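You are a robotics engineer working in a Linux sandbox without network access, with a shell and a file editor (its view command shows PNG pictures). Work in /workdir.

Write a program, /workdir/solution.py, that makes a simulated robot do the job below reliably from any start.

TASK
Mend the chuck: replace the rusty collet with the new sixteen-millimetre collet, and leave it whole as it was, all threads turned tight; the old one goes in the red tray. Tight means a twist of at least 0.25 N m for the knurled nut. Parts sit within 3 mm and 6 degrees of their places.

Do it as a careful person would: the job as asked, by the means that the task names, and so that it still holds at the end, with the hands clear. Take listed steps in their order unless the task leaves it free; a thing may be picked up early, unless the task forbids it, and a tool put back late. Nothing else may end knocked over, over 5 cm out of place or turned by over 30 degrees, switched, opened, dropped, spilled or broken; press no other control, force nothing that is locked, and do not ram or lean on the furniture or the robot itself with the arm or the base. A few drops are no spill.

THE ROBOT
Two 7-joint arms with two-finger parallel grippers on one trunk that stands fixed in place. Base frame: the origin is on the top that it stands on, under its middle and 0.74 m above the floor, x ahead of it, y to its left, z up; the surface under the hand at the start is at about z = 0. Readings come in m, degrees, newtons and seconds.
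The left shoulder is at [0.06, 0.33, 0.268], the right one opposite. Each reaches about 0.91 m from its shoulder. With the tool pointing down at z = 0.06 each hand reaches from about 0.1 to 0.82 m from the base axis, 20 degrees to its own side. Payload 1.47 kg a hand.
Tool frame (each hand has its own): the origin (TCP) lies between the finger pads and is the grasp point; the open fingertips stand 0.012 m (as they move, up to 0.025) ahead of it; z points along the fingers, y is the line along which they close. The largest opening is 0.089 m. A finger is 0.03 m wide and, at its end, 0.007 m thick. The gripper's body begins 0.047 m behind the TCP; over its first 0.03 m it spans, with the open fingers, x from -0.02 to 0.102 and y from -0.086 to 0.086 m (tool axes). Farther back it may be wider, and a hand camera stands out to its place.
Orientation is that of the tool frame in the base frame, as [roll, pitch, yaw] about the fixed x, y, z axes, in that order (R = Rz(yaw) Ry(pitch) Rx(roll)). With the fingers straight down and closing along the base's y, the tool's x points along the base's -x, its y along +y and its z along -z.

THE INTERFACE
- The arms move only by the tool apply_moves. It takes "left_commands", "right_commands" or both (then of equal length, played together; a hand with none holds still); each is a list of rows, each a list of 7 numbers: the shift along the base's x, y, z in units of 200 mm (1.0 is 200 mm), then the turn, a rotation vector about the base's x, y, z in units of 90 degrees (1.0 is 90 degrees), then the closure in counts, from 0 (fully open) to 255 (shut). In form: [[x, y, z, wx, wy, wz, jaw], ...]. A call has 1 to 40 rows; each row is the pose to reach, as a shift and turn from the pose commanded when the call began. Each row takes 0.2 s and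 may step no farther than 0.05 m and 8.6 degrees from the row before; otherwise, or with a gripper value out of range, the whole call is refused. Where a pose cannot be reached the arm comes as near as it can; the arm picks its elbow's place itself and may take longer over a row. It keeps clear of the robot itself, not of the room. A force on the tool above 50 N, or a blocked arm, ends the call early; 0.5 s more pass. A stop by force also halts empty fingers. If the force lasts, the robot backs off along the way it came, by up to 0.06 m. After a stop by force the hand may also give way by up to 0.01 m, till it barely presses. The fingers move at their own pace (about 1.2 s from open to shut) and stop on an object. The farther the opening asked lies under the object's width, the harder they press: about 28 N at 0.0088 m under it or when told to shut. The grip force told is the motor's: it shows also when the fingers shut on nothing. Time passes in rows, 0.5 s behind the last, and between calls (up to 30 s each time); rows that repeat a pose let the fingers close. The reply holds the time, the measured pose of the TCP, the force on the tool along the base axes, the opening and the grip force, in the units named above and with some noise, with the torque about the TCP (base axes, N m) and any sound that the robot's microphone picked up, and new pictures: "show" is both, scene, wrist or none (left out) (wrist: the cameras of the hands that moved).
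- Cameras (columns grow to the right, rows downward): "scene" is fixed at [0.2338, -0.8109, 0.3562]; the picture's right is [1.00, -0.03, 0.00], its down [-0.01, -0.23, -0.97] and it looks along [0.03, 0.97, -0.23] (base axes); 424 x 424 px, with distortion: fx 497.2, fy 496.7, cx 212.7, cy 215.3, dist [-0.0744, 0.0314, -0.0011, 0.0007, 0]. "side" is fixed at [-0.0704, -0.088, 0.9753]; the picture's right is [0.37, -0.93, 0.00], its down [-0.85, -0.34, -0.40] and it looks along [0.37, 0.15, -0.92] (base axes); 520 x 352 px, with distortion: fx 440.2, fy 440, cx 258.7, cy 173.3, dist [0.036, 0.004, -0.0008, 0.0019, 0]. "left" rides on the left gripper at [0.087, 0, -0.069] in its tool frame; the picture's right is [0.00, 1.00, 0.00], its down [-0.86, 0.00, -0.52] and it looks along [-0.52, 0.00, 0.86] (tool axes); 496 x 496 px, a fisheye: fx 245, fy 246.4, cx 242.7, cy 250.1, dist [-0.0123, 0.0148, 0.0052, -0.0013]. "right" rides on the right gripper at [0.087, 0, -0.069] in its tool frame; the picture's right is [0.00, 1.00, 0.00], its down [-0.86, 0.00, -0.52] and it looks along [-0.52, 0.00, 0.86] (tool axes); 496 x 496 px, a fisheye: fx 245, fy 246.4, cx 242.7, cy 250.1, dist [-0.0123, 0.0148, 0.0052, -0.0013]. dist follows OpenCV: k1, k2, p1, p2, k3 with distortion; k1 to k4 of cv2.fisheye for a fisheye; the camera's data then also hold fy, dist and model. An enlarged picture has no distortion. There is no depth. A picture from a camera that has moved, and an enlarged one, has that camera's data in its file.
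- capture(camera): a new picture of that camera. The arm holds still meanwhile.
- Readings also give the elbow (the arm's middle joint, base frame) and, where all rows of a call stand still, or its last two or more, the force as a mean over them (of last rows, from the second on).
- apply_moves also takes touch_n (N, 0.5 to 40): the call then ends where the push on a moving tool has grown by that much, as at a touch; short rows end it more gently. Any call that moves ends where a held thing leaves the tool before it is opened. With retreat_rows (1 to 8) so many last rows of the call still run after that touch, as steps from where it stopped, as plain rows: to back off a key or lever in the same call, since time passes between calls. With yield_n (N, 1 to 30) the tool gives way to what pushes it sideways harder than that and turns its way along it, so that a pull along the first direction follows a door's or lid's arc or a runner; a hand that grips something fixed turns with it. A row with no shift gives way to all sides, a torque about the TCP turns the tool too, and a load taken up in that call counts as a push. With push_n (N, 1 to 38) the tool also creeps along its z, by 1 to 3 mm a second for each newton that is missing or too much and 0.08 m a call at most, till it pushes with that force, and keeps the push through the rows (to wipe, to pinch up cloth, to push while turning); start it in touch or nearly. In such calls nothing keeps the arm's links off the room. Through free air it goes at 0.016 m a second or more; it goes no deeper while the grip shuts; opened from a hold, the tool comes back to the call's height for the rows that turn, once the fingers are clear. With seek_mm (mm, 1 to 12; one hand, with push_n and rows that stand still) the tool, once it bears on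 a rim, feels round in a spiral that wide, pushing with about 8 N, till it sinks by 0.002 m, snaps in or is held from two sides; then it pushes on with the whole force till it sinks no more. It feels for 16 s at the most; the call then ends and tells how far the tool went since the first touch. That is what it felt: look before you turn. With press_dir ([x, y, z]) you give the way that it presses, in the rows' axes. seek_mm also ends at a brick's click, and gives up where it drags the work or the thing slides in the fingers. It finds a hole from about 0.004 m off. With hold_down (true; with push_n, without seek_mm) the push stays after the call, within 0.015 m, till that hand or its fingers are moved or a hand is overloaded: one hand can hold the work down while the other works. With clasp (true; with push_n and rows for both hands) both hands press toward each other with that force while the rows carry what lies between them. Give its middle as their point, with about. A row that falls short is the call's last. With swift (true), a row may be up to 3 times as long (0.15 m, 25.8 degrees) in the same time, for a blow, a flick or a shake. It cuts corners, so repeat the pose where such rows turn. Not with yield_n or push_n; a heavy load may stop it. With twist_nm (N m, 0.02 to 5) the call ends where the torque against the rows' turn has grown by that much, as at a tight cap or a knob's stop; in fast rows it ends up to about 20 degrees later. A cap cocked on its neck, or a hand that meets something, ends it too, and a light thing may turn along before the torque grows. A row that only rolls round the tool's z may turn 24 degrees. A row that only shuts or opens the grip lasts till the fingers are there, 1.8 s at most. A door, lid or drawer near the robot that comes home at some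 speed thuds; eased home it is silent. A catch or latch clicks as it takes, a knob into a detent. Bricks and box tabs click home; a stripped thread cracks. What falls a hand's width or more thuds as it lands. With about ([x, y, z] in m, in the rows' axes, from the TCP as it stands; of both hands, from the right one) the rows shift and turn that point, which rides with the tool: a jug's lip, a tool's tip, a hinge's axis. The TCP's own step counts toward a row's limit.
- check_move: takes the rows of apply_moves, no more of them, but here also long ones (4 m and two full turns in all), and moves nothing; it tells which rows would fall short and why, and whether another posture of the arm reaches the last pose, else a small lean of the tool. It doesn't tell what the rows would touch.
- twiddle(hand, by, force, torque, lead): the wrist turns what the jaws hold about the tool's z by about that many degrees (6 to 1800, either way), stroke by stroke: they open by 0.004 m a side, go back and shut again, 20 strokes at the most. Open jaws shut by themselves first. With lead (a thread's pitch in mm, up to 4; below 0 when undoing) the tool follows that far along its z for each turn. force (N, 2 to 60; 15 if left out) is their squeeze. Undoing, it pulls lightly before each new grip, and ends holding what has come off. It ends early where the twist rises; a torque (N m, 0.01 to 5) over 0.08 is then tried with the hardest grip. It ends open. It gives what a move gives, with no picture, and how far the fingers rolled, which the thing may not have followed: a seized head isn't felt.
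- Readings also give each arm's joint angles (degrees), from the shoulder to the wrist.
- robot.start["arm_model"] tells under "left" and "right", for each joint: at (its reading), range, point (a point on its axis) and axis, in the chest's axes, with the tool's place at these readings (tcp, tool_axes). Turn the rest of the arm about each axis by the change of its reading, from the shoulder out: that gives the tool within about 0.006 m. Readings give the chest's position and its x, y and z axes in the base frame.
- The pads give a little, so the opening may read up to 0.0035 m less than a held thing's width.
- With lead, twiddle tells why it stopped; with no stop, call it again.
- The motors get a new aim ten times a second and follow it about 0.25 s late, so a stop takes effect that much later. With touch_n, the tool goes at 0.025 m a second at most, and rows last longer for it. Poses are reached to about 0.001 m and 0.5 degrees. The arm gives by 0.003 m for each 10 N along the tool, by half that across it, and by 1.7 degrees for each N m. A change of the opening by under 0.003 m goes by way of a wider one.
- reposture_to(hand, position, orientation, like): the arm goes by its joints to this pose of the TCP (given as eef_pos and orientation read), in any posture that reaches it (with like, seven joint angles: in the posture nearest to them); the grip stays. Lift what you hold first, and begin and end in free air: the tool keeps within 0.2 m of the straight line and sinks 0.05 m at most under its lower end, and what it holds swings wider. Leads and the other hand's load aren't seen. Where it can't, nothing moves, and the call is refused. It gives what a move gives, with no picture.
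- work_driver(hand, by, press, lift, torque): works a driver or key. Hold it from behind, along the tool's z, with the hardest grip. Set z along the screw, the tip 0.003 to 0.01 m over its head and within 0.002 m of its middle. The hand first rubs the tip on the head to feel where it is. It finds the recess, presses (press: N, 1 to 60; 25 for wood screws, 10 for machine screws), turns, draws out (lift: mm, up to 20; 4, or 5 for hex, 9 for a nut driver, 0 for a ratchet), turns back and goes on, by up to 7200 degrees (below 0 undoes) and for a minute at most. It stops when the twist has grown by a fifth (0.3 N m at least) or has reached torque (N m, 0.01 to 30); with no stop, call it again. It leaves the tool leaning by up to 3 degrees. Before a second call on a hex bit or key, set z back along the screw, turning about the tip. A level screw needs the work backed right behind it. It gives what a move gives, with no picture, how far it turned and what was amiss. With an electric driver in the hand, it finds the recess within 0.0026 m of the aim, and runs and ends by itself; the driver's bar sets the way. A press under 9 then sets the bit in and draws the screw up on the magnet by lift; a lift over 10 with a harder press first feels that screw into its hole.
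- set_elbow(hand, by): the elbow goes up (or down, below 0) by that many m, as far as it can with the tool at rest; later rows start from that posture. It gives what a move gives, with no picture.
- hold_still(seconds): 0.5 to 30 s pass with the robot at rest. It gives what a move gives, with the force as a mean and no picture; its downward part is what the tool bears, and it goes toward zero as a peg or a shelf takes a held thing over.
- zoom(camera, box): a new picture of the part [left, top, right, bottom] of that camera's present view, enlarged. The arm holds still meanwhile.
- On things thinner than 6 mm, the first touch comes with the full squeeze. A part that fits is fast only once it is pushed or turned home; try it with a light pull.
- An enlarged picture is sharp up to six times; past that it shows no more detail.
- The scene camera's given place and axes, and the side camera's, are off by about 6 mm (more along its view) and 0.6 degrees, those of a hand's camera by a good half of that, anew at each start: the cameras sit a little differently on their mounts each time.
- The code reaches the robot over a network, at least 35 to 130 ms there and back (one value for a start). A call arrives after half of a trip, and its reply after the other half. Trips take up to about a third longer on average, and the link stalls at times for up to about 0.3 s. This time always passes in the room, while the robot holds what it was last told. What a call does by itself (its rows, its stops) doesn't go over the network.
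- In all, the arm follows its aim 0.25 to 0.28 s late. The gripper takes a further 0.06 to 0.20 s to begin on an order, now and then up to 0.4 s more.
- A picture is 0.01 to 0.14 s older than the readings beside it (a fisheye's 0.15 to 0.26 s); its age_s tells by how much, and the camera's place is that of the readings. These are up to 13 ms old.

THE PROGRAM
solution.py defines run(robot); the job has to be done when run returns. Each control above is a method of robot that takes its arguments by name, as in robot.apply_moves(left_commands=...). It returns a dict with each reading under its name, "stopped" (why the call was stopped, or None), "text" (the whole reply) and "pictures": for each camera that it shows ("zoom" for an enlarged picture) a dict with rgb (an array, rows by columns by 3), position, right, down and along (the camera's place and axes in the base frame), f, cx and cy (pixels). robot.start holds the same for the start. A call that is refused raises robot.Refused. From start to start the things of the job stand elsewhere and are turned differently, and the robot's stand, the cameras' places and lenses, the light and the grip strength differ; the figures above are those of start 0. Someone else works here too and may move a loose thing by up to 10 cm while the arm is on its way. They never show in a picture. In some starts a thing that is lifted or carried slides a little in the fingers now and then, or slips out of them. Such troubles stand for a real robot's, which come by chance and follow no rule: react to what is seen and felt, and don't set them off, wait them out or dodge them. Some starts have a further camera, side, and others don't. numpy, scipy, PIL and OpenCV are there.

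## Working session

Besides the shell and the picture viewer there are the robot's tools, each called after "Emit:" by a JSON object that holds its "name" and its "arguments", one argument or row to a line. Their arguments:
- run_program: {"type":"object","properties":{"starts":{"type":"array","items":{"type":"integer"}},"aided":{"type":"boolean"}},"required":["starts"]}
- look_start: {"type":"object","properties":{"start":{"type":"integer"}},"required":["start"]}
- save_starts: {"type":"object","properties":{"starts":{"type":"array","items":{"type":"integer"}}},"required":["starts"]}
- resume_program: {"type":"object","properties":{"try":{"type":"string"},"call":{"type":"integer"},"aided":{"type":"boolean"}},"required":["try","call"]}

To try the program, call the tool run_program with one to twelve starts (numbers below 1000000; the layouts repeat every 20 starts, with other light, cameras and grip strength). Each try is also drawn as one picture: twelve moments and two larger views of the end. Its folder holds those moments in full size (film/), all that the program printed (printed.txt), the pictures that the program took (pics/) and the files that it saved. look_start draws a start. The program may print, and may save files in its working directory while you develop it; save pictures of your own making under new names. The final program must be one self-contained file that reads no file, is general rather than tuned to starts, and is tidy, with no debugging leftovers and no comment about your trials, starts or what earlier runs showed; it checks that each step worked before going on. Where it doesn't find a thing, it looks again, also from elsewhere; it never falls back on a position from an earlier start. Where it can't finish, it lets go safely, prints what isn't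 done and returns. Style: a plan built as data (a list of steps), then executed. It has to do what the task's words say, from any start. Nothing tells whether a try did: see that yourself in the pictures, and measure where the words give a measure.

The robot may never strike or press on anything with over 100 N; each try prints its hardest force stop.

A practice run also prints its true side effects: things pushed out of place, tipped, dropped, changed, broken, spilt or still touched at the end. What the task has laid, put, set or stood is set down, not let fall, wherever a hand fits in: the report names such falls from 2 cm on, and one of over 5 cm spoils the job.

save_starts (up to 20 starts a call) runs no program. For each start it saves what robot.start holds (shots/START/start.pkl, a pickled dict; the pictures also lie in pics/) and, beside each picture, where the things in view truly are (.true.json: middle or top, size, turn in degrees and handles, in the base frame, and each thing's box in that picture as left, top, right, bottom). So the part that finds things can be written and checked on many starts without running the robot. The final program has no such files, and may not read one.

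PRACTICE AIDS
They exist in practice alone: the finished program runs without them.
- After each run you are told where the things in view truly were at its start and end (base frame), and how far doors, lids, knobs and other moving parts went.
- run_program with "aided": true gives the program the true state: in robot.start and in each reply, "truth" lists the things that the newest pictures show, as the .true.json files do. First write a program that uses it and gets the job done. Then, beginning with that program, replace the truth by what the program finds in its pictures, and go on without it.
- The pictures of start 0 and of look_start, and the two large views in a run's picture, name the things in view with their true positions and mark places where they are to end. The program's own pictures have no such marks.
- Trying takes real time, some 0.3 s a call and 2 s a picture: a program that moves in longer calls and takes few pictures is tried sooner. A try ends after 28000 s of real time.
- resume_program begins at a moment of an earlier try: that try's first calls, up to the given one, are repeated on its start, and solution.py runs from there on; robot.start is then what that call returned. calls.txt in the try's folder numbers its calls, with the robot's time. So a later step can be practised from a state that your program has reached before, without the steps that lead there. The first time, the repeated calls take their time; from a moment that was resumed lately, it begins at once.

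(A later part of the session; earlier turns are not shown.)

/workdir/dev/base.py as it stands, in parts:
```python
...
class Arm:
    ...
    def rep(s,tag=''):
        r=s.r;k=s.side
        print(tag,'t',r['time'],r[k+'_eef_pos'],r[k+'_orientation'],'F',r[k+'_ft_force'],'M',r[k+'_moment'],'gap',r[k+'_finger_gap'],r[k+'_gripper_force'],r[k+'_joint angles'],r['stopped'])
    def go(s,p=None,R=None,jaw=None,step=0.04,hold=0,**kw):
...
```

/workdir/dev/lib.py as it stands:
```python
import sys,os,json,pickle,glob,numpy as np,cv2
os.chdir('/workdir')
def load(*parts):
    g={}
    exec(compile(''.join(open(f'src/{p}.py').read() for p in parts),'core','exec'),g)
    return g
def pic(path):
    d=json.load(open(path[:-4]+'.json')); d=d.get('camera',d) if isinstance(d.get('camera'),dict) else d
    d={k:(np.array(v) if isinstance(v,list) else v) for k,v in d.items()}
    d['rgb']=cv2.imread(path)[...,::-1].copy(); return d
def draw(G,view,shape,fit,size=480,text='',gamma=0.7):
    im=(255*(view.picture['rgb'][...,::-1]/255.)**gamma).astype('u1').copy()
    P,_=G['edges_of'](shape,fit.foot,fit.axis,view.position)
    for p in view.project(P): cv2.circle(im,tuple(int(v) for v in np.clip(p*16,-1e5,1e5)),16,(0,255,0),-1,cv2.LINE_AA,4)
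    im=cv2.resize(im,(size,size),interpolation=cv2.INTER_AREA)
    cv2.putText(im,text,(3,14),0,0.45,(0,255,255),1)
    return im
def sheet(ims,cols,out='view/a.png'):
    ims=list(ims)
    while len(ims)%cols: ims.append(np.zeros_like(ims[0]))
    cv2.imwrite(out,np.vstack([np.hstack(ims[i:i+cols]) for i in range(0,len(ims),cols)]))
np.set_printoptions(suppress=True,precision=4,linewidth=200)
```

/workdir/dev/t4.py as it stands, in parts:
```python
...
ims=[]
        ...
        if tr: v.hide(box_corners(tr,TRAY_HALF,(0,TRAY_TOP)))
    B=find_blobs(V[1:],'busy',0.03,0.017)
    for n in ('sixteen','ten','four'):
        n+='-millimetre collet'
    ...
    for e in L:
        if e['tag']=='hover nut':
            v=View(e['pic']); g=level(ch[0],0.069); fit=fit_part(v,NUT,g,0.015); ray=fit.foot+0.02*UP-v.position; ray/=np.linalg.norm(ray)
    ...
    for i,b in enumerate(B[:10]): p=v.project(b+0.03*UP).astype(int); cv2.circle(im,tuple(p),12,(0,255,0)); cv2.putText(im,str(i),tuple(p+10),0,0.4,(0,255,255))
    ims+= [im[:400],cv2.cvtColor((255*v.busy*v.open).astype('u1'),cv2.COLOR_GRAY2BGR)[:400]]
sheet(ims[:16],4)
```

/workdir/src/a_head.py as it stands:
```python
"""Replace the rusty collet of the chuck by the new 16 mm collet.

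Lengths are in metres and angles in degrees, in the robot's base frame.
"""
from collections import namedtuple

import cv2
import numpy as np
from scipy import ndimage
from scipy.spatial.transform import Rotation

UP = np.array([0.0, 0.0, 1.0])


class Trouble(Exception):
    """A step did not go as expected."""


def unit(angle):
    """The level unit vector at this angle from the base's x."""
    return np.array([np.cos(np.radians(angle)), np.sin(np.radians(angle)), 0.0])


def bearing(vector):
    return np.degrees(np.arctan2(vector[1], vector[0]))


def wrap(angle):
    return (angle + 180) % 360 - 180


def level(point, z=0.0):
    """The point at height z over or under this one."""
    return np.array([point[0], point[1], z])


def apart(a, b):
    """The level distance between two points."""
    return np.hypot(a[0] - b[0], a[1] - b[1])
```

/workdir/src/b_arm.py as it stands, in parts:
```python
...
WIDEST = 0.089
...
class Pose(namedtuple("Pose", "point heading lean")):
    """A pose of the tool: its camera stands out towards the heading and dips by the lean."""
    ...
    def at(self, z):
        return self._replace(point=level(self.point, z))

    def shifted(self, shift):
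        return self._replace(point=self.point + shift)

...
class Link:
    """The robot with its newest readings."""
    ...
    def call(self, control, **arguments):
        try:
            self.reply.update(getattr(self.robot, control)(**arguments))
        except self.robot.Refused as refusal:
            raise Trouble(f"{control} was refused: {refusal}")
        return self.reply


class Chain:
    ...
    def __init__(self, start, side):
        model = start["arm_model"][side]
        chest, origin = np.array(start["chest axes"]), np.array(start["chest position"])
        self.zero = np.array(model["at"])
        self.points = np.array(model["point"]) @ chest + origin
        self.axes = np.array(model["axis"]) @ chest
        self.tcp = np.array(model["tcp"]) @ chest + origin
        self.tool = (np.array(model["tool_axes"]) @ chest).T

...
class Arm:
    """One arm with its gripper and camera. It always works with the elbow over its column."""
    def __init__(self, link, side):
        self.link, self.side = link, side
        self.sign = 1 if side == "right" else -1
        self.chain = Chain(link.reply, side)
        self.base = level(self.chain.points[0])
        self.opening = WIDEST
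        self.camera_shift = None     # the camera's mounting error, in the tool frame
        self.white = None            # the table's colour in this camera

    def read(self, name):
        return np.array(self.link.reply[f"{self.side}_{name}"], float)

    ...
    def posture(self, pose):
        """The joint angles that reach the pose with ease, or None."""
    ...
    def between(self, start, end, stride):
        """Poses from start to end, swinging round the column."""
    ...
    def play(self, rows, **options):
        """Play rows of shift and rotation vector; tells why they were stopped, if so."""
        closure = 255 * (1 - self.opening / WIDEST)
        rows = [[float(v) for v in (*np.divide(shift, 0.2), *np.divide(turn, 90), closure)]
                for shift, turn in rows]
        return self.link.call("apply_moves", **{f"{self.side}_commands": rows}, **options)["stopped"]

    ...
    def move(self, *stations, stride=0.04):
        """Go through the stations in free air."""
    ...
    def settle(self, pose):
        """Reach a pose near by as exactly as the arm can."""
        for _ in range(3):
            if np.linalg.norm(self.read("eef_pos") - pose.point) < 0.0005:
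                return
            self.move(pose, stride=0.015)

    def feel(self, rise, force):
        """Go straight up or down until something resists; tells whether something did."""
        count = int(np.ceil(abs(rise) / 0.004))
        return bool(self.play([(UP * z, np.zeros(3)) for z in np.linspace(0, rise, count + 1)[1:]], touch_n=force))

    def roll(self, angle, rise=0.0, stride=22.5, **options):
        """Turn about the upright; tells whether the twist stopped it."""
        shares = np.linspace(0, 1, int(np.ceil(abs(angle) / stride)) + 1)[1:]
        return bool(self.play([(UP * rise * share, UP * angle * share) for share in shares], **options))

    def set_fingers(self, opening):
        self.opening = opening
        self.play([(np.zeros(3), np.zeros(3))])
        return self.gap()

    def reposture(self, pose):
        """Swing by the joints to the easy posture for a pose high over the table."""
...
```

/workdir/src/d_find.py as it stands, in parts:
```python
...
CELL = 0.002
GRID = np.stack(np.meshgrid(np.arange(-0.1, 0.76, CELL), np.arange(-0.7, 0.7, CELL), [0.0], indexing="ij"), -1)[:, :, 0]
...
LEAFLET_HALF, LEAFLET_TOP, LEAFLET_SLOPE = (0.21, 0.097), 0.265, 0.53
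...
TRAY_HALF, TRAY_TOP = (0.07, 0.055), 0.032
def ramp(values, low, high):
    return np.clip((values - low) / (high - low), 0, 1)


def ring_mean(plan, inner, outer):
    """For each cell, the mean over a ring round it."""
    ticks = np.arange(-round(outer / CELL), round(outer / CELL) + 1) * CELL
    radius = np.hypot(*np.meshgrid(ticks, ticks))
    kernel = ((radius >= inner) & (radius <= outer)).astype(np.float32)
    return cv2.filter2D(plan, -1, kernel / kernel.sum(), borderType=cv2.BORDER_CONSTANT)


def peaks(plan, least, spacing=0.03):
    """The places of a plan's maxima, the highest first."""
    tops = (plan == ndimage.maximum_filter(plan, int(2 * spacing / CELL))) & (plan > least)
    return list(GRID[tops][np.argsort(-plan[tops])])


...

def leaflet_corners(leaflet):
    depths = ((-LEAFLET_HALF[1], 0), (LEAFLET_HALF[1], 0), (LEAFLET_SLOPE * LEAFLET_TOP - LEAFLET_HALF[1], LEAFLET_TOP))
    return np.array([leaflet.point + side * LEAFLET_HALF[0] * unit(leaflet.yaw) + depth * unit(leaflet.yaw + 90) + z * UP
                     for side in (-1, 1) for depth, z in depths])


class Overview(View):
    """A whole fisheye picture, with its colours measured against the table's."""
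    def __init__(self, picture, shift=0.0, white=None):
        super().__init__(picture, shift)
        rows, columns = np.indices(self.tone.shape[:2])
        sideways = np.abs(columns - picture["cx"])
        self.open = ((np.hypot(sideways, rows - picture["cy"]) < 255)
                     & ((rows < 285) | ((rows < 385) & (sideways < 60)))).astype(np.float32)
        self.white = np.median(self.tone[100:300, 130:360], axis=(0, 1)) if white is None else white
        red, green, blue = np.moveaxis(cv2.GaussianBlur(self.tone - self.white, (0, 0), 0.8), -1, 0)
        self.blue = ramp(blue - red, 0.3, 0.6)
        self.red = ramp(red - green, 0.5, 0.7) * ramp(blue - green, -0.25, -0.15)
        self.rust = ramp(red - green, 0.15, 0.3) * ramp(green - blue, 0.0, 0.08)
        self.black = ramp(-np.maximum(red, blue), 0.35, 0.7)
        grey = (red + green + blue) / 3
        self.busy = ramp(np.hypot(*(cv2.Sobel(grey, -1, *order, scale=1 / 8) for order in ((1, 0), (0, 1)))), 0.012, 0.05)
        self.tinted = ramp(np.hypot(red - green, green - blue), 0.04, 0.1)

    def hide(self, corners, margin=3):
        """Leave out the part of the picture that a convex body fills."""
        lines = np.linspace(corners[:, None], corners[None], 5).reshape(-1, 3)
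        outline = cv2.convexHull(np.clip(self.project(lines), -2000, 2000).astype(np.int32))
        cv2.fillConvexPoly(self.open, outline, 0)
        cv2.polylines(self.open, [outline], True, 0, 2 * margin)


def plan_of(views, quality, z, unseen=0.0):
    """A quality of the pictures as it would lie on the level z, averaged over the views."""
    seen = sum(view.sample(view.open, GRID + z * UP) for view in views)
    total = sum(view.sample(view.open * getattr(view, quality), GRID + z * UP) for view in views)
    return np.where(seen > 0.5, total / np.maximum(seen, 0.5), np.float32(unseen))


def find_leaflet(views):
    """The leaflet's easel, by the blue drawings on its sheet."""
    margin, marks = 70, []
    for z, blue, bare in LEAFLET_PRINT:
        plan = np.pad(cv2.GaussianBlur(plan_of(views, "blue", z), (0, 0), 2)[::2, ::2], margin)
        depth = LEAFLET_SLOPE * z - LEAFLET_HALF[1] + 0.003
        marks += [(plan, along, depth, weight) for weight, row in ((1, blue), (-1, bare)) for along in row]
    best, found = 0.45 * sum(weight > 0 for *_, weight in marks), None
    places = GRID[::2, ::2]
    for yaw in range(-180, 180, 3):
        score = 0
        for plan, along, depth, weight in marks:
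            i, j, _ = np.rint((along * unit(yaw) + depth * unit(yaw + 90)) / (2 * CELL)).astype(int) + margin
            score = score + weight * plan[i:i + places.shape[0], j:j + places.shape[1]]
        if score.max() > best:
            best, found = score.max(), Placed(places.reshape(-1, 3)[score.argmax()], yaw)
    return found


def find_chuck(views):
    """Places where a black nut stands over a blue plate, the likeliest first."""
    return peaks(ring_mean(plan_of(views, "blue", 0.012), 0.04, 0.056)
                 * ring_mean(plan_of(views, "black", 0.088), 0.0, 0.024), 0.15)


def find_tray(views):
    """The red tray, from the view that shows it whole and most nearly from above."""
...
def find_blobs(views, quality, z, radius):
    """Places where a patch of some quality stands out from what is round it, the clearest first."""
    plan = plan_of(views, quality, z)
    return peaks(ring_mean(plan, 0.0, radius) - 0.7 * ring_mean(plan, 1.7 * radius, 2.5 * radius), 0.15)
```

View /workdir/view/a.png

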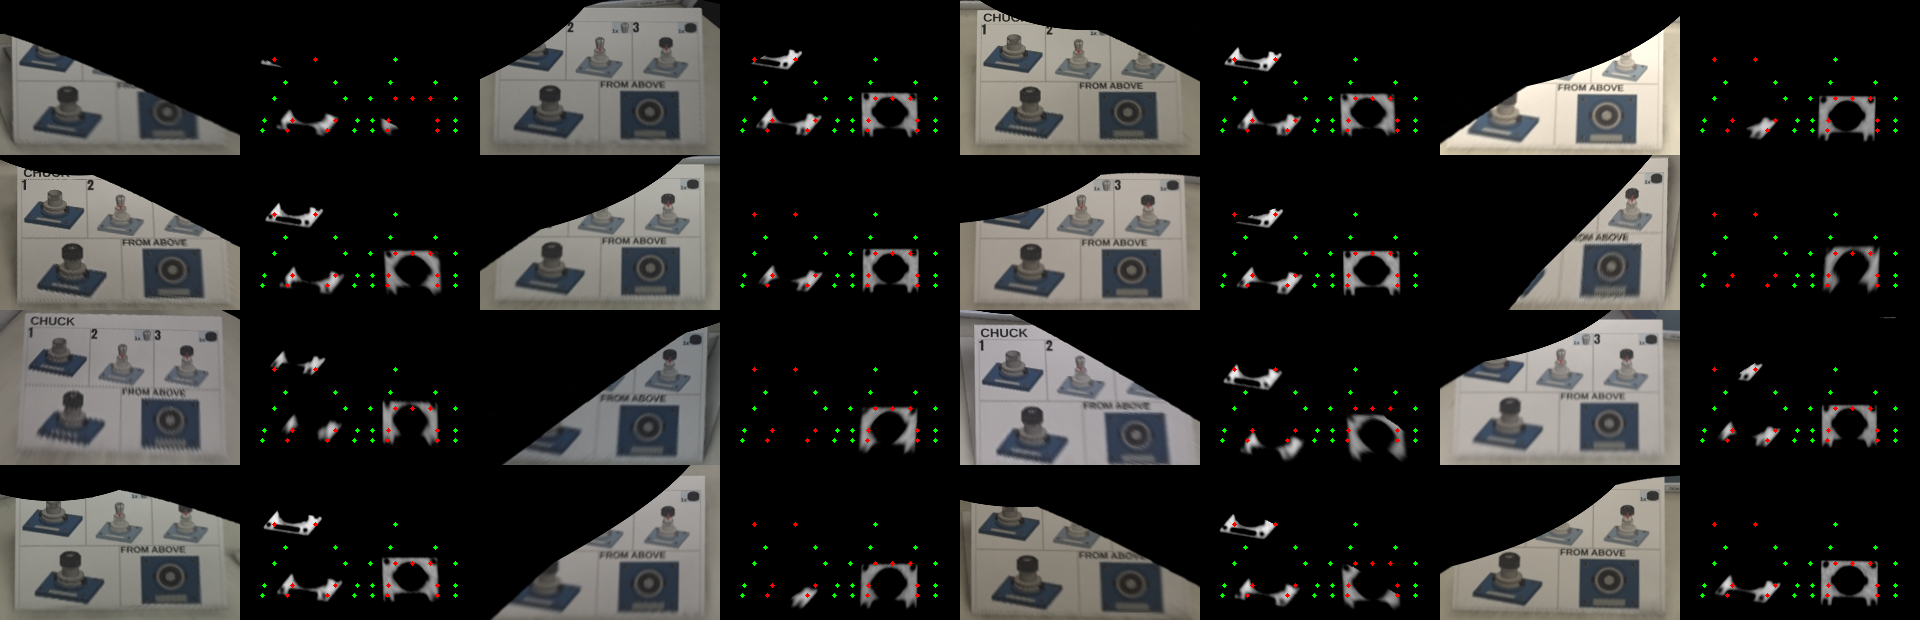

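```bash
cd /workdir && python3 - <<'E'
s=open('src/d_find.py').read()
s=s.replace("self.blue = ramp(blue - red, 0.3, 0.6)","self.blue = ramp(blue - red, 0.2, 0.35) * ramp(-red, 0.1, 0.3)")
s=s.replace('''        self.busy = ramp(np.hypot(*(cv2.Sobel(grey, -1, *order, scale=1 / 8) for order in ((1, 0), (0, 1)))), 0.012, 0.05)
        self.tinted = ramp(np.hypot(red - green, green - blue), 0.04, 0.1)
''','''        steep = np.hypot(*(cv2.Sobel(grey, -1, *order, scale=1 / 8) for order in ((1, 0), (0, 1))))
        self.taken = np.maximum.reduce([cv2.morphologyEx(ramp(steep, 0.015, 0.04), cv2.MORPH_CLOSE, np.ones((5, 5))),
                                        ramp(np.hypot(red - green, green - blue), 0.05, 0.09), self.black])
''')
s=s.replace('''plan = np.pad(cv2.GaussianBlur(plan_of(views, "blue", z), (0, 0), 2)[::2, ::2], margin)''','''plan = cv2.GaussianBlur(cv2.dilate(plan_of(views, "blue", z), np.ones((3, 3))), (0, 0), 2)
        plan = np.pad(plan[::2, ::2], margin)''')
s=s.replace("best, found = 0.45 * sum","best, found = 0.4 * sum").replace("    return found\n\n\ndef find_chuck","    print(round(best/13,2),end=' ')\n    return found\n\n\ndef find_chuck")
s=s.replace('''    plan = plan_of(views, quality, z)
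    return peaks(ring_mean(plan, 0.0, radius) - 0.7 * ring_mean(plan, 1.7 * radius, 2.5 * radius), 0.15)''','''    plan = plan_of(views, quality, z)
    around = ring_mean(plan_of(views, "taken", z, unseen=0.5), 2 * radius, 3.2 * radius)
    return peaks(ring_mean(plan, 0.0, radius) * (1 - around), 0.25)''')
open('src/d_find.py','w').write(s)
s=open('dev/t4.py').read()
s=s.replace("'busy',0.03,0.017","'taken',0.025,0.016").replace("v.busy*v.open","v.taken*v.open").replace("('sixteen','ten','four')","('sixteen',)").replace("if e['tag']=='hover nut'","if 0").replace("sheet(ims[:16],4)","sheet(ims[2:],6)")
open('dev/t4.py','w').write(s)
E
python3 dev/t4.py
```

```text
0.91 start1 leaf [5. 7.] 1.0 chuck [[3.0, 2.0]] tray [3. 3.] 0 six #0 5
0.94 start10 leaf [1. 9.] -1.0 chuck [[3.0, 4.0]] tray [ 6. -1.] 1 six #0 6
0.9 start12 leaf [2. 4.] 1.0 chuck [[3.0, 0.0]] tray [ 0. -3.] -0 six #9 3
0.87 start14 leaf [5. 5.] 0.0 chuck [[1.0, 1.0], [243.0, -607.0], [385.0, -661.0]] tray Placed(point=array([0.4994, 0.5084, 0.    ]), yaw=50.527549743652344) six #0 10
0.85 start16 leaf [3. 7.] -2.0 chuck [[3.0, 0.0], [471.0, -294.0]] tray [5. 3.] -0 six #1 6
0.82 start17 leaf [-6.  6.] -1.0 chuck [[-1.0, 4.0]] tray [-7.  1.] 0 six #0 10
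0.89 start20 leaf [4. 4.] -2.0 chuck [[1.0, 2.0]] tray [ 1. -2.] 0 six #0 3
0.92 start24 leaf [-2. 11.] 1.0 chuck [[-3.0, 6.0]] tray [-5. 10.] -0 six #0 10
0.91 start27 leaf [6. 5.] -1.0 chuck [[5.0, 2.0]] tray [5. 2.] 0 six #0 6
0.81 start31 leaf [1. 1.] -2.0 chuck [[1.0, 0.0], [477.0, -216.0]] tray Placed(point=array([0.1757, 0.2287, 0.    ]), yaw=87.70938110351562) six #0 35
0.8 start33 leaf [3. 7.] -1.0 chuck [[1.0, 2.0]] tray [ 1. -4.] 0 six #0 4
0.86 start39 leaf [-3. -4.] -2.0 chuck [[-3.0, -2.0]] tray [-8.  3.] 0 six #0 8
0.89 start8 leaf [6. 7.] -1.0 chuck [[7.0, 4.0], [273.0, -562.0], [457.0, -632.0], [401.0, -610.0], [349.0, -592.0]] tray [4. 1.] 0 six #0 13
```

View /workdir/view/a.png

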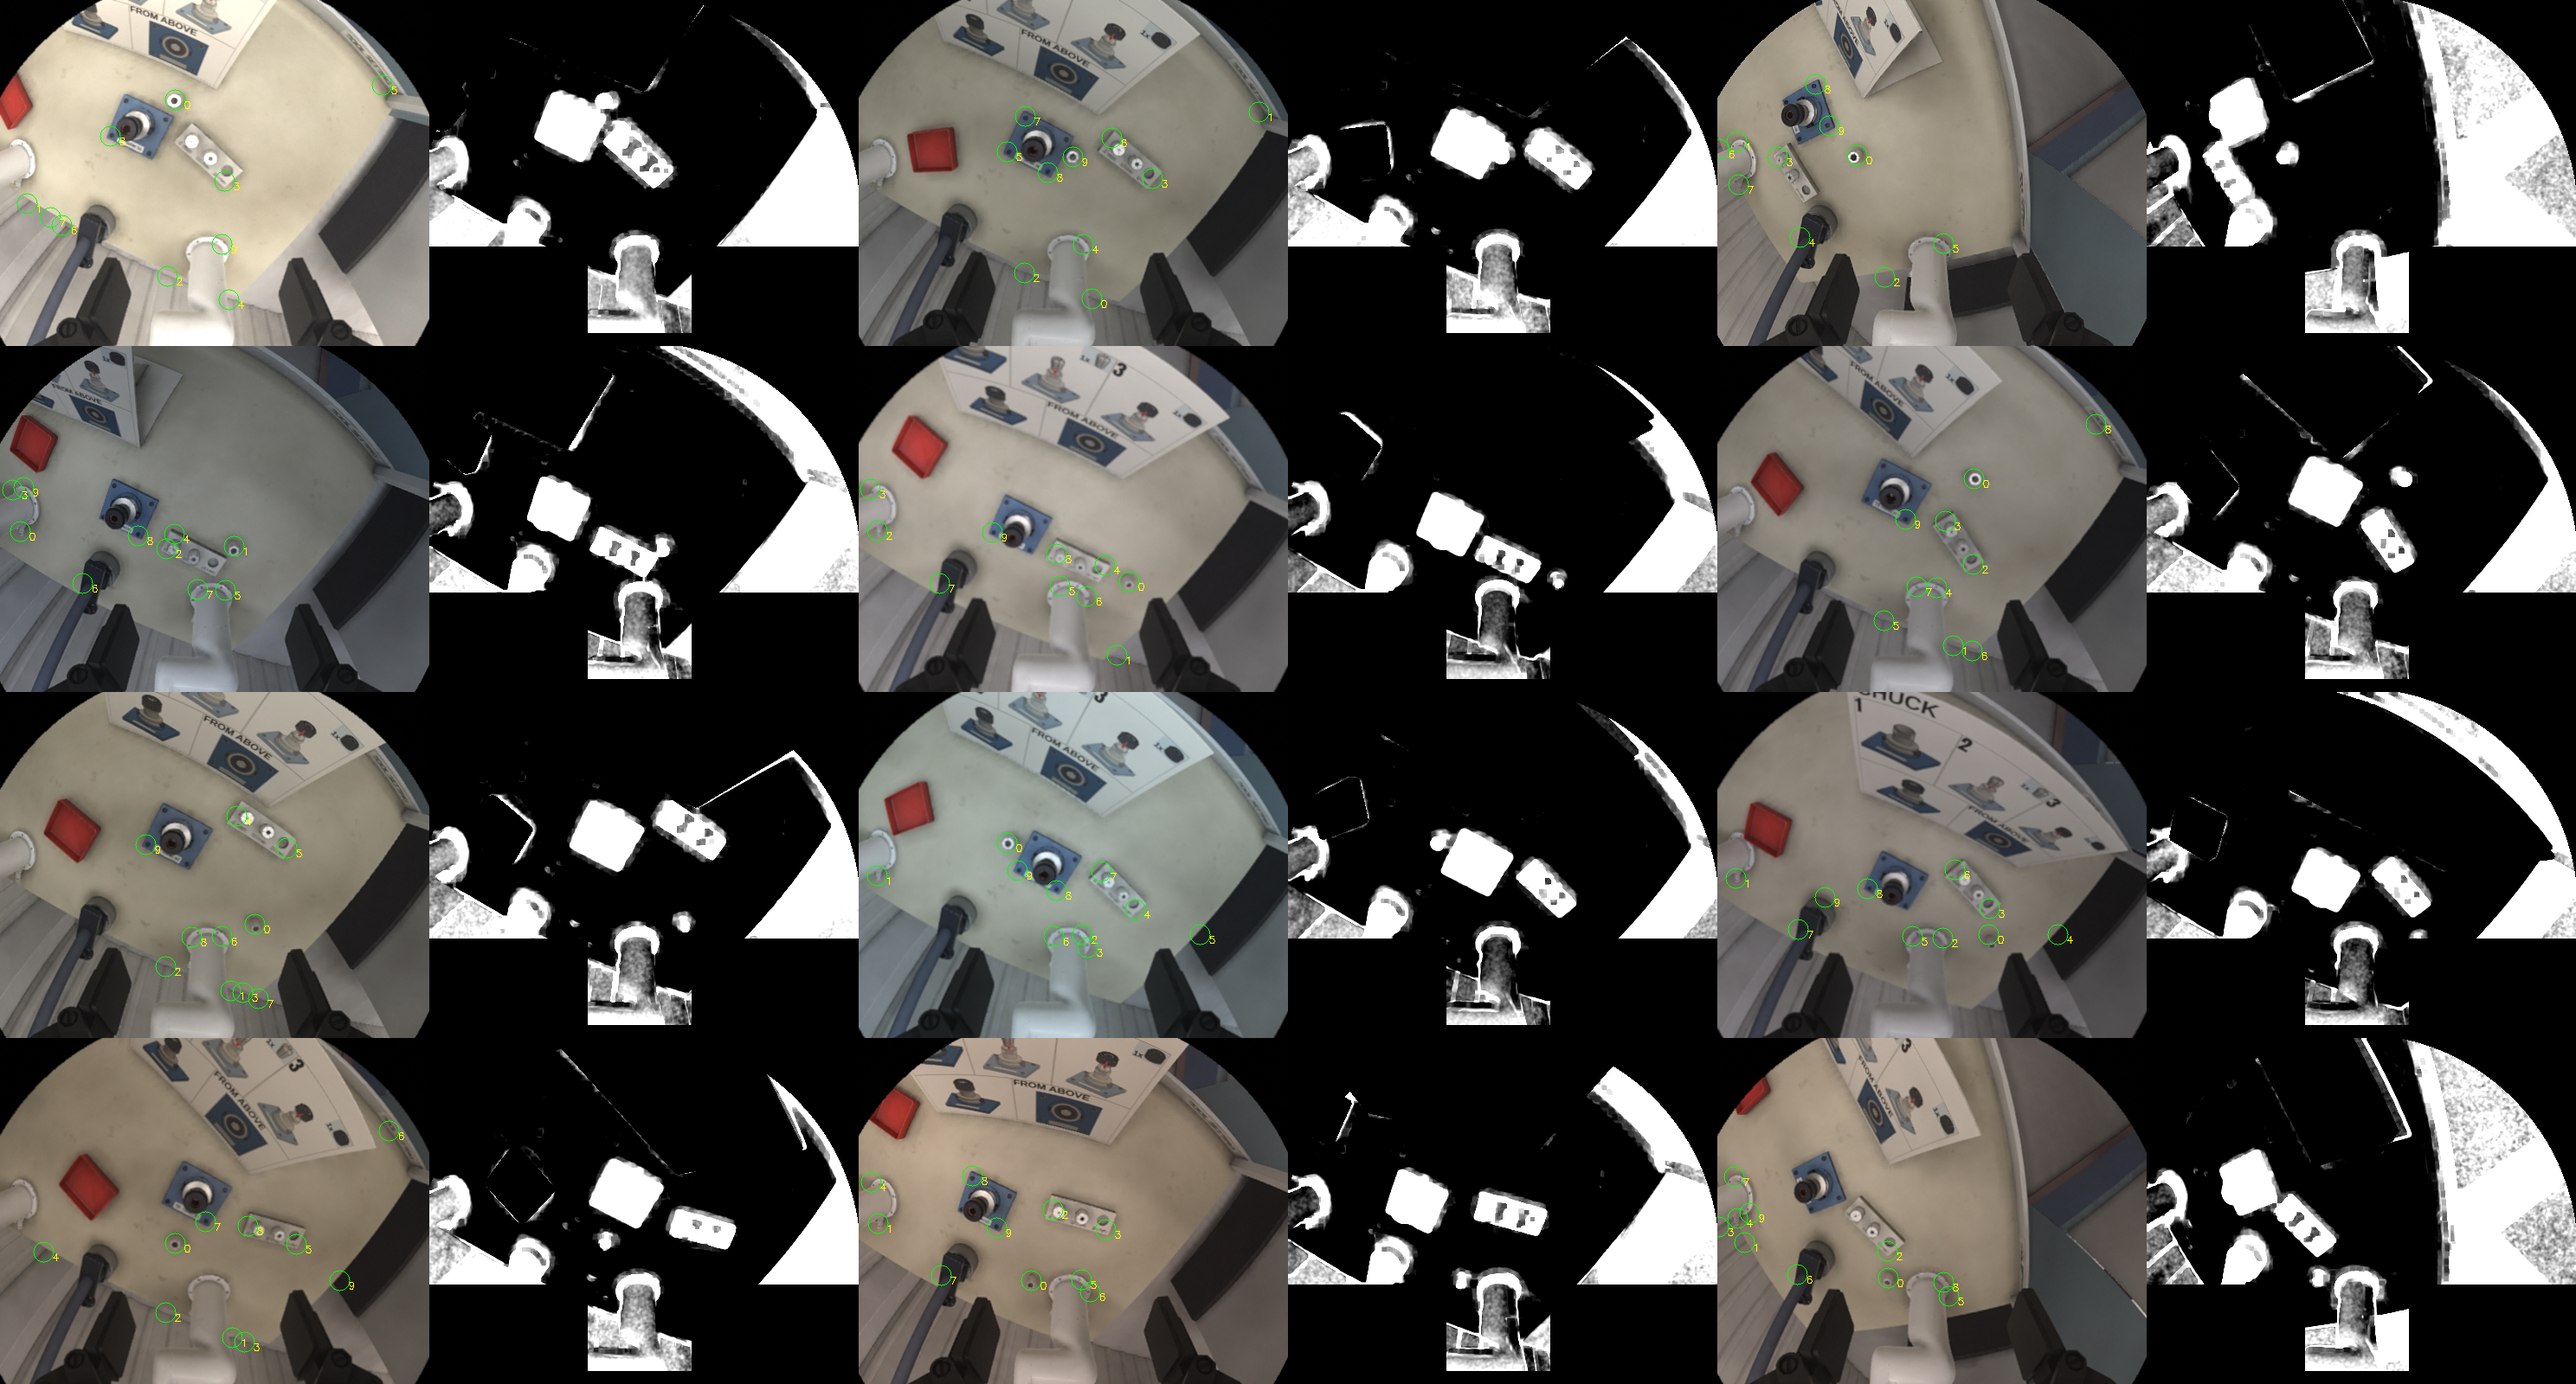

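```bash
cd /workdir && cat > src/c_view.py <<'E'

# ---------------------------------------------------------------- pictures of the parts

# A round part: its profile as (radius, height over its middle) from the foot up, the
# radius of the hole in its foot and in its top, the number of its slits, how far over
# its middle the TCP grips it, and the opening that goes round it.
Part = namedtuple("Part", "name profile holes slits grip opening")
NUT = Part("nut", ((0.025, -0.0135), (0.025, 0.007), (0.0211, 0.0136)), (0.02, 0.0108), 0, 0.012, 0.066)
NEW_COLLET = Part("new collet", ((0.012, -0.0205), (0.0163, 0.0152), (0.013, 0.0205)), (0.008, 0.008), 6, 0.0305, 0.052)
OLD_COLLET = NEW_COLLET._replace(name="rusty collet")
SOCKET = Part("socket", ((0.0196, -0.034), (0.0196, 0.0)), (0.0167, 0.0167), 0, 0.0, 0.0)

Fit = namedtuple("Fit", "middle axis score")


class View:
    """A picture of a hand camera, plain (fisheye) or enlarged (no distortion)."""

    def __init__(self, picture, shift=0.0):
        self.picture = picture
        self.position = np.array(picture["position"]) + shift
        self.axes = np.array([picture[name] for name in ("right", "down", "along")])
        self.tone = np.log(picture["rgb"].astype(np.float32) + 12)

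    def project(self, points):
        picture = self.picture
        x, y, z = np.moveaxis((points - self.position) @ self.axes.T, -1, 0)
        if picture.get("model") == "fisheye":
            off_axis = np.hypot(x, y) + 1e-9
            angle = np.arctan2(off_axis, z)
            scale = angle * np.polyval([*picture["dist"][::-1], 1], np.minimum(angle, 1.3) ** 2) / off_axis
        else:
            scale = 1 / np.maximum(z, 1e-3)
        return np.stack([picture["f"] * scale * x + picture["cx"],
                         picture.get("fy", picture["f"]) * scale * y + picture["cy"]], -1)

    def sample(self, image, points):
        """What an image laid over the picture holds at a table of points; 0 outside."""
        return cv2.remap(image, self.project(points).astype(np.float32), None, cv2.INTER_LINEAR)

    def pixels_per_metre(self, point):
        return np.linalg.norm(self.project(point + 0.001 * self.axes[0]) - self.project(point)) / 0.001

    def sight_frame(self, point):
        """Two steps across the line of sight to a point, and a longer one along it."""
        sight = (point - self.position) / np.linalg.norm(point - self.position)
        return np.vstack([spokes(sight, 4)[:2], 4 * sight])


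def spokes(axis, count):
    """Unit vectors spread evenly round an axis."""
    first = np.cross(axis, [0.6, 0.48, 0.64])
    first /= np.linalg.norm(first)
    angles = np.linspace(0, 2 * np.pi, count, endpoint=False)
    return np.outer(np.cos(angles), first) + np.outer(np.sin(angles), np.cross(axis, first))


def edges_of(part, middle, axis, eye):
    """Points on the edges of a part that show from the eye, and the edges' directions."""
    out = spokes(axis, 48)
    corners = [(part.holes[0], part.profile[0][1]), *part.profile, (part.holes[1], part.profile[-1][1])]
    rings = [middle + radius * out + height * axis for radius, height in corners]
    hidden = np.zeros(len(out), bool)
    points, directions, facing = [], [], [hidden]
    for low, high, (dr, dh) in zip(rings, rings[1:], np.diff(corners, axis=0)):
        facing.append(np.sum((dh * out - dr * axis) * (eye - low), axis=1) > 0)
        for limb in np.flatnonzero(facing[-1] != np.roll(facing[-1], 1)):
            for height in np.arange(0.002, dh, 0.0025):
                points.append(low[limb] + height / dh * (high[limb] - low[limb]))
                directions.append((high[limb] - low[limb]) / np.hypot(dr, dh))
    for ring, below, above in zip(rings, facing, facing[1:] + [hidden]):
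        points.extend(ring[below | above])
        directions.extend(np.cross(axis, out[below | above]))
    return np.array(points), np.array(directions)


def slits_of(part, middle, axis, eye, turns):
    """Points along a collet's slits for so many turns about its axis, and which of them show."""
    out = spokes(axis, part.slits * turns).reshape(part.slits, turns, 3)
    corners = np.array([*part.profile, (part.holes[1], part.profile[-1][1])])
    points, shown = [], []
    for (radius, height), (dr, dh), shares in zip(corners, np.diff(corners, axis=0),
                                                  ((0.3, 0.5, 0.7, 0.9), (0.25, 0.75), (0.25, 0.75))):
        for share in shares:
            points.append(middle + (radius + share * dr) * out + (height + share * dh) * axis)
            sight = (eye - points[-1]) / np.linalg.norm(eye - middle)
            shown.append(np.sum((dh * out - dr * axis) * sight, axis=-1) > 0.2 * np.hypot(dr, dh))
    return np.vstack(points), np.vstack(shown)


class Matcher:
    """Rates how well a part's edges and slits lie on those in a picture."""

    def __init__(self, view, near, blur):
        self.view = view
        scale = view.pixels_per_metre(near)
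        sigma = max(1.0, blur * scale)
        smooth = cv2.GaussianBlur(view.tone, (0, 0), sigma)
        dx, dy = (cv2.Sobel(smooth, -1, *order, scale=sigma / 8) for order in ((1, 0), (0, 1)))
        xx, yy, xy = (dx * dx).sum(2), (dy * dy).sum(2), (dx * dy).sum(2)
        self.edges = np.dstack([yy - xx, -2 * xy]) / (np.sqrt(xx + yy) + 0.03)[..., None] ** 2
        grey = cv2.GaussianBlur(view.tone.mean(2), (0, 0), max(0.7, 0.00015 * scale))
        width = 2 * int(0.0008 * scale + 1) + 1
        dark = cv2.morphologyEx(grey, cv2.MORPH_BLACKHAT, cv2.getStructuringElement(cv2.MORPH_ELLIPSE, (width, width)))
        self.slits = cv2.GaussianBlur(dark ** 2 / (dark ** 2 + 0.07 ** 2), (0, 0), sigma) * max(1.0, blur / 0.0004)
        self.turns = int(0.01 / max(blur, 0.0003))

    def rate_edges(self, points, directions, shifts):
        along = self.view.project(points + 0.001 * directions) - self.view.project(points)
        twice = 2 * np.arctan2(along[:, 1], along[:, 0])
        found = self.view.sample(self.edges, points + shifts[:, None])
        return (found[..., 0] * np.cos(twice) + found[..., 1] * np.sin(twice)).mean(1)

    def rate(self, part, middle, axis, shifts):
        scores = self.rate_edges(*edges_of(part, middle, axis, self.view.position), shifts)
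        if part.slits:
            points, shown = slits_of(part, middle, axis, self.view.position, self.turns)
            found = self.view.sample(self.slits, points[shown] + shifts[:, None])
            by_turn = found @ (np.nonzero(shown)[1][:, None] == np.arange(self.turns)) / np.maximum(shown.sum(0), 1)
            scores = scores + 0.5 * (by_turn.max(1) - np.median(by_turn, axis=1))
        return scores


def lattice(directions, step, count):
    """Shifts of up to count steps either way along each of the directions."""
    ticks = np.meshgrid(*[np.arange(-count, count + 1) * step] * len(directions))
    return np.stack(ticks, -1).reshape(-1, len(directions)) @ directions


def fit_part(view, part, middle, reach, free=np.eye(3)[:2], axes=(UP,)):
    """The place within reach of a guess, and the axis among those given, that suit a part best."""
    for blur, step, count in ((0.0008, 0.0012, int(np.ceil(reach / 0.0012))), (0.0004, 0.0005, 3), (0.0002, 0.00017, 3)):
        matcher, shifts = Matcher(view, middle, blur), lattice(free, step, count)
        scores = np.array([matcher.rate(part, middle, axis, shifts) for axis in axes])
        best_axis, best_shift = np.unravel_index(scores.argmax(), scores.shape)
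        middle, best = middle + shifts[best_shift], axes[best_axis]
        axes = [axis for axis in axes if axis @ best > 0.99]
    return Fit(middle, best, float(scores.max()))


def fit_freely(view, part, middle, reach):
    """The same for an upright part whose height is measured too."""
    middle = fit_part(view, part, middle, reach).middle
    return fit_part(view, part, middle, 0.002, view.sight_frame(middle))


def bore_of(view, fit):
    """The bore, in millimetres, of an upright collet."""
    matcher, out = Matcher(view, fit.middle, 0.0003), spokes(fit.axis, 48)
    top, shifts = fit.middle + NEW_COLLET.profile[-1][1] * fit.axis, lattice(spokes(fit.axis, 4)[:2], 0.0003, 1)
    return max(range(4, 21, 2), key=lambda bore: matcher.rate_edges(
        top + bore / 2000 * out, np.cross(fit.axis, out), shifts).max())


def is_rusty(view, fit, white):
    """Whether the collet fitted in this picture is brown rather than bright."""
    points, shown = slits_of(NEW_COLLET, fit.middle, fit.axis, view.position, 4)
    high = shown & ((points - fit.middle) @ fit.axis > 0.01)
    red, green, _ = np.median(view.sample(view.tone, points[high][None])[0], axis=0) - white
    return red - green > 0.15

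E
python3 - <<'E'
s=open('/workdir/src/d_find.py').read()
s=s.replace("    print(round(best/13,2),end=' ')\n","")
a=s.index("        rows, columns = np.indices"); b=s.index("        self.white =")
s=s[:a]+'''        rows, columns = np.indices(self.tone.shape[:2])
        self.open = ((np.hypot(columns - picture["cx"], rows - picture["cy"]) < 255) & (rows < 350)).astype(np.float32)
'''+s[b:]
s=s.replace('''def leaflet_corners''','''def post_corners(point, radius, top):
    return np.vstack([level(point, z) + radius * spokes(UP, 12) for z in (0, top)])


def leaflet_corners''')
open('/workdir/src/d_find.py','w').write(s)
E
cat > src/e_bench.py <<'E'

# ---------------------------------------------------------------- what stands in the way

NUT_HOME, NUT_LOOSE, COLLET_HOME, SOCKET_RIM = 0.083, 0.087, 0.0715, 0.0755    # heights of their middles
TRAY_FLOOR, CLUTTER_TOP = 0.004, 0.05
MAST_POSTS = (((0.0, 0.0), 0.045, 0.1), ((0.05, 0.0), 0.035, 0.11), ((-0.01, 0.0), 0.03, 1.0))
CHUCK_POSTS = ((0.078, 0.018), (0.04, 0.042))       # radius and top of its plate and flange


def prism_distance(aside, above):
    """The distance from an upright prism, given how far a point is beside it and over it."""
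    return np.hypot(np.maximum(aside, 0), np.maximum(above, 0)) + np.minimum(np.maximum(aside, above), 0)


def beside_box(points, placed, half):
    along, across = ((points - placed.point) @ unit(placed.yaw + turn) for turn in (0, 90))
    return prism_distance(np.abs(along) - half[0], np.abs(across) - half[1])


def signed_distance(taken):
    return CELL * (ndimage.distance_transform_edt(~taken) - ndimage.distance_transform_edt(taken))


def read_plan(plan, points):
    return ndimage.map_coordinates(plan, ((points - GRID[0, 0])[:, :2] / CELL).T, order=1, mode="nearest")


class Bench:
    """Where the things on the table were last seen."""

    def __init__(self, columns):
        self.posts = [*MAST_POSTS, *((column, 0.068, 0.4) for column in columns)]
        self.chuck = self.leaflet = self.tray = None
        self.taken = np.full(GRID.shape[:2], 0.5, np.float32)    # 0 bare table, 1 not, 0.5 never seen
        self.clutter = np.ones(GRID.shape[:2])

    def hide_known(self, view):
        for point, radius, top in self.posts:
            view.hide(post_corners(point, radius, min(top, 0.3)))
        if self.leaflet:
            view.hide(leaflet_corners(self.leaflet), 5)

    def remember(self, view):
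        seen = view.sample(view.open, GRID + 0.02 * UP) > 0.99
        self.taken[seen] = view.sample(view.taken, GRID + 0.02 * UP)[seen]

    def mind_clutter(self, except_at):
        """Count what is not bare table as low clutter, but for the things at these places."""
        taken = cv2.morphologyEx(np.uint8(self.taken > 0.6), cv2.MORPH_OPEN, np.ones((5, 5))) > 0
        for point, radius in [(self.chuck, 0.09), *except_at]:
            taken &= np.linalg.norm(GRID - level(point), axis=-1) > radius
        self.clutter = signed_distance(taken)

    def clearance(self, centres, radii, at_chuck=False):
        """How far some balls stay from the things of known shape, and from the clutter."""
        posts = self.posts + [(self.chuck, *post) for post in CHUCK_POSTS + ((0.026, 0.101),) * (not at_chuck)]
        heights = centres[:, 2]
        distances = [prism_distance(apart(centres.T, point) - radius, heights - top) for point, radius, top in posts]
        if self.leaflet:
            depth = (centres - self.leaflet.point) @ unit(self.leaflet.yaw + 90) + LEAFLET_HALF[1]
            before = (LEAFLET_SLOPE * heights - depth) / np.hypot(1, LEAFLET_SLOPE)
            whole = prism_distance(beside_box(centres, self.leaflet, LEAFLET_HALF), heights - LEAFLET_TOP)
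            distances.append(np.maximum(whole, before) - 0.008)
        clutter = prism_distance(read_plan(self.clutter, centres), heights - CLUTTER_TOP)
        return (np.min(distances, axis=0) - radii).min(), (clutter - radii).min()

    def bare_spots(self, away_from):
        """Places with bare table all round, the roomy ones near the chuck first."""
        points = GRID[::8, ::8].reshape(-1, 3)
        room = np.minimum(read_plan(signed_distance(ndimage.median_filter(self.taken, 7) > 0.4), points), 0.085)
        room = np.minimum(room, beside_box(points, self.tray, TRAY_HALF))
        room = np.minimum(room, beside_box(points, self.leaflet, LEAFLET_HALF) if self.leaflet else 1)
        for point in away_from:
            room = np.minimum(room, apart(points.T, point) - 0.05)
        merit = room - 0.25 * apart(points.T, self.chuck)
        order = np.argsort(-merit)
        return points[order[room[order] > 0.05]]

E
cat > src/f_job.py <<'E'

# ---------------------------------------------------------------- the job

PITCH, STROKE, TIGHT = 0.0015, 270, 0.38     # of the thread; one turn of the wrist; N m aimed for
LIFT = 0.045                                 # from a grip up to where the hand looks
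CARRY = 0.102                                # height of a carried part's foot over the chuck
GOOD_FIT = 0.42


def rest_height(part):
    """The height of a standing part's middle."""
    return -part.profile[0][1]


def width(part):
    return 2 * max(radius for radius, _ in part.profile)


class Eye:
    """The camera on one hand."""

    def __init__(self, arm):
        self.arm = arm
        self.lens = View(arm.link.reply["pictures"][arm.side])
        self.lens_from = arm.read("eef_pos"), arm.axes()
        self.error = None        # of its mounting, in the tool frame
        self.white = None        # the table's colour

    def shift(self):
        return 0.0 if self.error is None else self.arm.axes() @ self.error

    def overview(self):
        arm = self.arm
        view = Overview(arm.link.call("capture", camera=arm.side)["pictures"][arm.side], self.shift(), self.white)
        self.white = view.white
        for side in (-1, 1):
            finger = [(x, side * (arm.gap() / 2 + y), z) for x in (-0.016, 0.016)
                      for y, z in ((0, 0.025), (0.012, 0.025), (0, -0.04), (0.03, -0.04))]
            view.hide(arm.read("eef_pos") + np.array(finger) @ arm.axes().T)
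        return view

    def close_up(self, point, size):
        """An enlarged picture of a square this wide round a point."""
        arm, (origin, axes) = self.arm, self.lens_from
        point = origin + axes @ arm.axes().T @ (point - arm.read("eef_pos"))
        side = len(self.lens.tone)
        half = np.clip(self.lens.pixels_per_metre(point) * size / 2, side / 12, side / 3)
        middle = np.clip(self.lens.project(point), half, side - 1 - half)
        box = [int(v) for v in (*(middle - half), *(middle + half))]
        return View(arm.link.call("zoom", camera=arm.side, box=box)["pictures"]["zoom"], self.shift())


class Job:
    """The steps of the repair and the checks on them."""

    def __init__(self, robot):
        self.link = Link(robot)
        self.arms = self.right, self.left = Arm(self.link, "right"), Arm(self.link, "left")
        self.eyes = {arm: Eye(arm) for arm in self.arms}
        self.bench = Bench([arm.base for arm in self.arms])
        self.arm = self.right        # the one at work
        self.held = None             # the part in its fingers
        self.seen = {}               # where each part was last seen or left

    # ------------------------------------------------------------ getting about

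    def lookout(self, arm, outward):
        return Pose(arm.base + 0.33 * unit(outward) + 0.42 * UP, outward, 0.0)

    def travel(self, goal, arm=None):
        """Go to a pose over the table by the lowest way that is clear."""
        arm = arm or self.arm
        start = arm.pose()
        for height in (0.0, 0.15, 0.18, 0.22, 0.28, 0.35):
            stations = start.at(max(start.point[2], height)), goal.at(max(goal.point[2], height))
            way = arm.between(*stations, 0.02)
            centres, radii = (np.concatenate(part) for part in zip(*(pose.balls(arm.opening or arm.gap()) for pose in way)))
            if self.held and arm is self.arm:
                centres = np.vstack([centres, [pose.point - self.held.grip * UP for pose in way]])
                radii = np.r_[radii, [0.02] * len(way)]
            if min(self.bench.clearance(centres, radii, apart(start.point, goal.point) < 0.01)) > 0.004:
                break
        arm.move(*stations, goal, stride=0.025 if self.held else 0.04)

    def take_over(self, arm, places):
        """Let an arm work at these places, with the other one parked out of its way."""
        other = self.left if arm is self.right else self.right
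        here = other.pose()
        if here.point[2] < 0.4 or min(apart(here.point, place) for place in places) < 0.2:
            inward = other.outward(self.bench.chuck)
            parks = [self.lookout(other, inward - other.sign * turn) for turn in range(20, 91, 5)]
            self.travel(next((park for park in parks if min(apart(park.point, place) for place in places) > 0.22),
                             parks[-1]), other)
        self.arm = arm

    def grips(self, arm, part, middle, lean):
        """Merits and poses for gripping an upright part, the best first."""
        at_chuck, options = apart(middle, self.bench.chuck) < 0.01, []
        point = middle + (part.grip + 0.013 * np.sin(np.radians(lean))) * UP
        for turn in range(-45, 46, 15) if lean else range(-120, 121, 15):
            pose = Pose(point, arm.outward(point) + turn, lean)
            balls = zip(pose.balls(part.opening), pose.shifted(LIFT * UP).balls(WIDEST))
            firm, clutter = self.bench.clearance(*map(np.concatenate, balls), at_chuck)
            if firm > 0.004:
                options.append((min(firm, 0.025) + min(clutter, 0.015) - 4e-5 * abs(turn) - 4e-4 * lean, pose))
        for merit, pose in sorted(options, key=lambda option: -option[0]):
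            if arm.posture(pose) is not None and arm.posture(pose.shifted(LIFT * UP)) is not None:
                yield merit, pose

    def choose_grips(self, part, middles, arms=None):
        """The arm and its poses for holding a part upright at each of these places."""
        choices = []
        for arm in arms or self.arms:
            far = max(apart(middle, arm.base) for middle in middles)
            for lean in (0, 10, 18, 26, 32):
                best = [next(self.grips(arm, part, middle, lean), None) for middle in middles]
                if all(best):
                    merit = min(merit for merit, _ in best) - 0.1 * max(far - 0.5, 0) + 0.008 * (arm is self.arm)
                    choices.append((merit, arm, [pose for _, pose in best]))
        if not choices:
            raise Trouble(f"no hand gets at the {part.name}")
        _, arm, poses = max(choices, key=lambda choice: choice[0])
        self.take_over(arm, middles)
        return poses

    def over_chuck(self):
        """Bring the empty hand to where it looks into the chuck, and take a picture."""
        middle = level(self.bench.chuck, NUT_HOME)
        if apart(self.arm.pose().point, middle) < 0.01:
            pose = self.arm.pose()._replace(point=middle)
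        else:
            pose, = self.choose_grips(NUT, [middle])
        self.arm.opening = WIDEST
        self.travel(pose.at(0.147))
        return self.eyes[self.arm].close_up(middle, 0.095)

    # ------------------------------------------------------------ looking

    def look_round(self, arm):
        """A picture of the table, from which the tray and the clutter are noted."""
        view = self.eyes[arm].overview()
        self.bench.tray = find_tray([view]) or self.bench.tray
        self.bench.hide_known(view)
        self.bench.remember(view)
        return view

    def spot(self, arm, part):
        """The fit of a loose part if it shows from where this hand is."""
        eye, view = self.eyes[arm], self.look_round(arm)
        view.hide(post_corners(self.bench.chuck, 0.03, 0.1))
        view.taken *= 1 - cv2.dilate(np.maximum(view.blue, view.red), np.ones((7, 7)))
        quality = {NUT: "black", OLD_COLLET: "rust", NEW_COLLET: "taken"}[part]
        for place in find_blobs([view], quality, rest_height(part), width(part) / 2)[:5]:
            guess = level(place, rest_height(part))
            close_up = eye.close_up(guess, 0.11)
            fit = fit_part(close_up, part, guess, 0.024)
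            note("spot", part.name, fit, close_up)
            if fit.score > GOOD_FIT and self.is_part(close_up, fit, part, eye):
                return fit
        return None

    def is_part(self, view, fit, part, eye):
        return part is NUT or (is_rusty(view, fit, eye.white) == (part is OLD_COLLET) and bore_of(view, fit) == 16)

    def search(self, part):
        """Find a loose part, looking from one place after another."""
        near = self.seen.get(part, self.bench.chuck)
        first = min(self.arms, key=lambda arm: apart(near, arm.base) - 0.15 * (arm is self.arm))
        for arm in sorted(self.arms, key=lambda arm: arm is not first):
            inward = arm.outward(self.bench.chuck) * arm.sign
            aimed = np.clip(arm.outward(near) * arm.sign, inward - 50, inward + 10)
            for outward in (aimed, inward - 50, inward + 10):
                pose = self.lookout(arm, outward * arm.sign)
                self.take_over(arm, [pose.point])
                arm.opening = WIDEST
                self.travel(pose)
                fit = self.spot(arm, part)
                if fit:
                    self.seen[part] = fit.middle
                    return fit
        raise Trouble(f"the {part.name} is nowhere to be seen")

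    def calibrate(self, arm, part, height):
        """Measure the chuck's axis and the camera's mounting error by looking from several sides."""
        eye, middle = self.eyes[arm], level(self.bench.chuck, height)
        self.take_over(arm, [middle])
        arm.opening = WIDEST
        for lean, spread in ((0, 100), (10, 60), (20, 45)):
            poses = [Pose(level(middle, height + 0.064), arm.outward(middle) + turn, lean) for turn in (spread, 0, -spread)]
            if all(arm.posture(pose) is not None for pose in poses):
                break
        equations, measured = [], []
        for pose in poses:
            self.travel(pose)
            view = eye.close_up(middle, 0.095)
            fit = fit_freely(view, part, middle, 0.018)
            note("calibrate", part.name, fit, view)
            if fit.score < 0.3:
                raise Trouble(f"the {part.name} is not on the chuck")
            equations.append(np.c_[np.eye(3)[:, :2], -arm.axes()])
            measured.append(fit.middle - height * UP)
        equations, measured = np.vstack(equations), np.hstack(measured)
        solution = np.linalg.lstsq(equations, measured, rcond=None)[0]
        note("calibrated", solution, np.abs(equations @ solution - measured).max())
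        if np.abs(equations @ solution - measured).max() > 0.0015:
            raise Trouble("the pictures of the chuck disagree")
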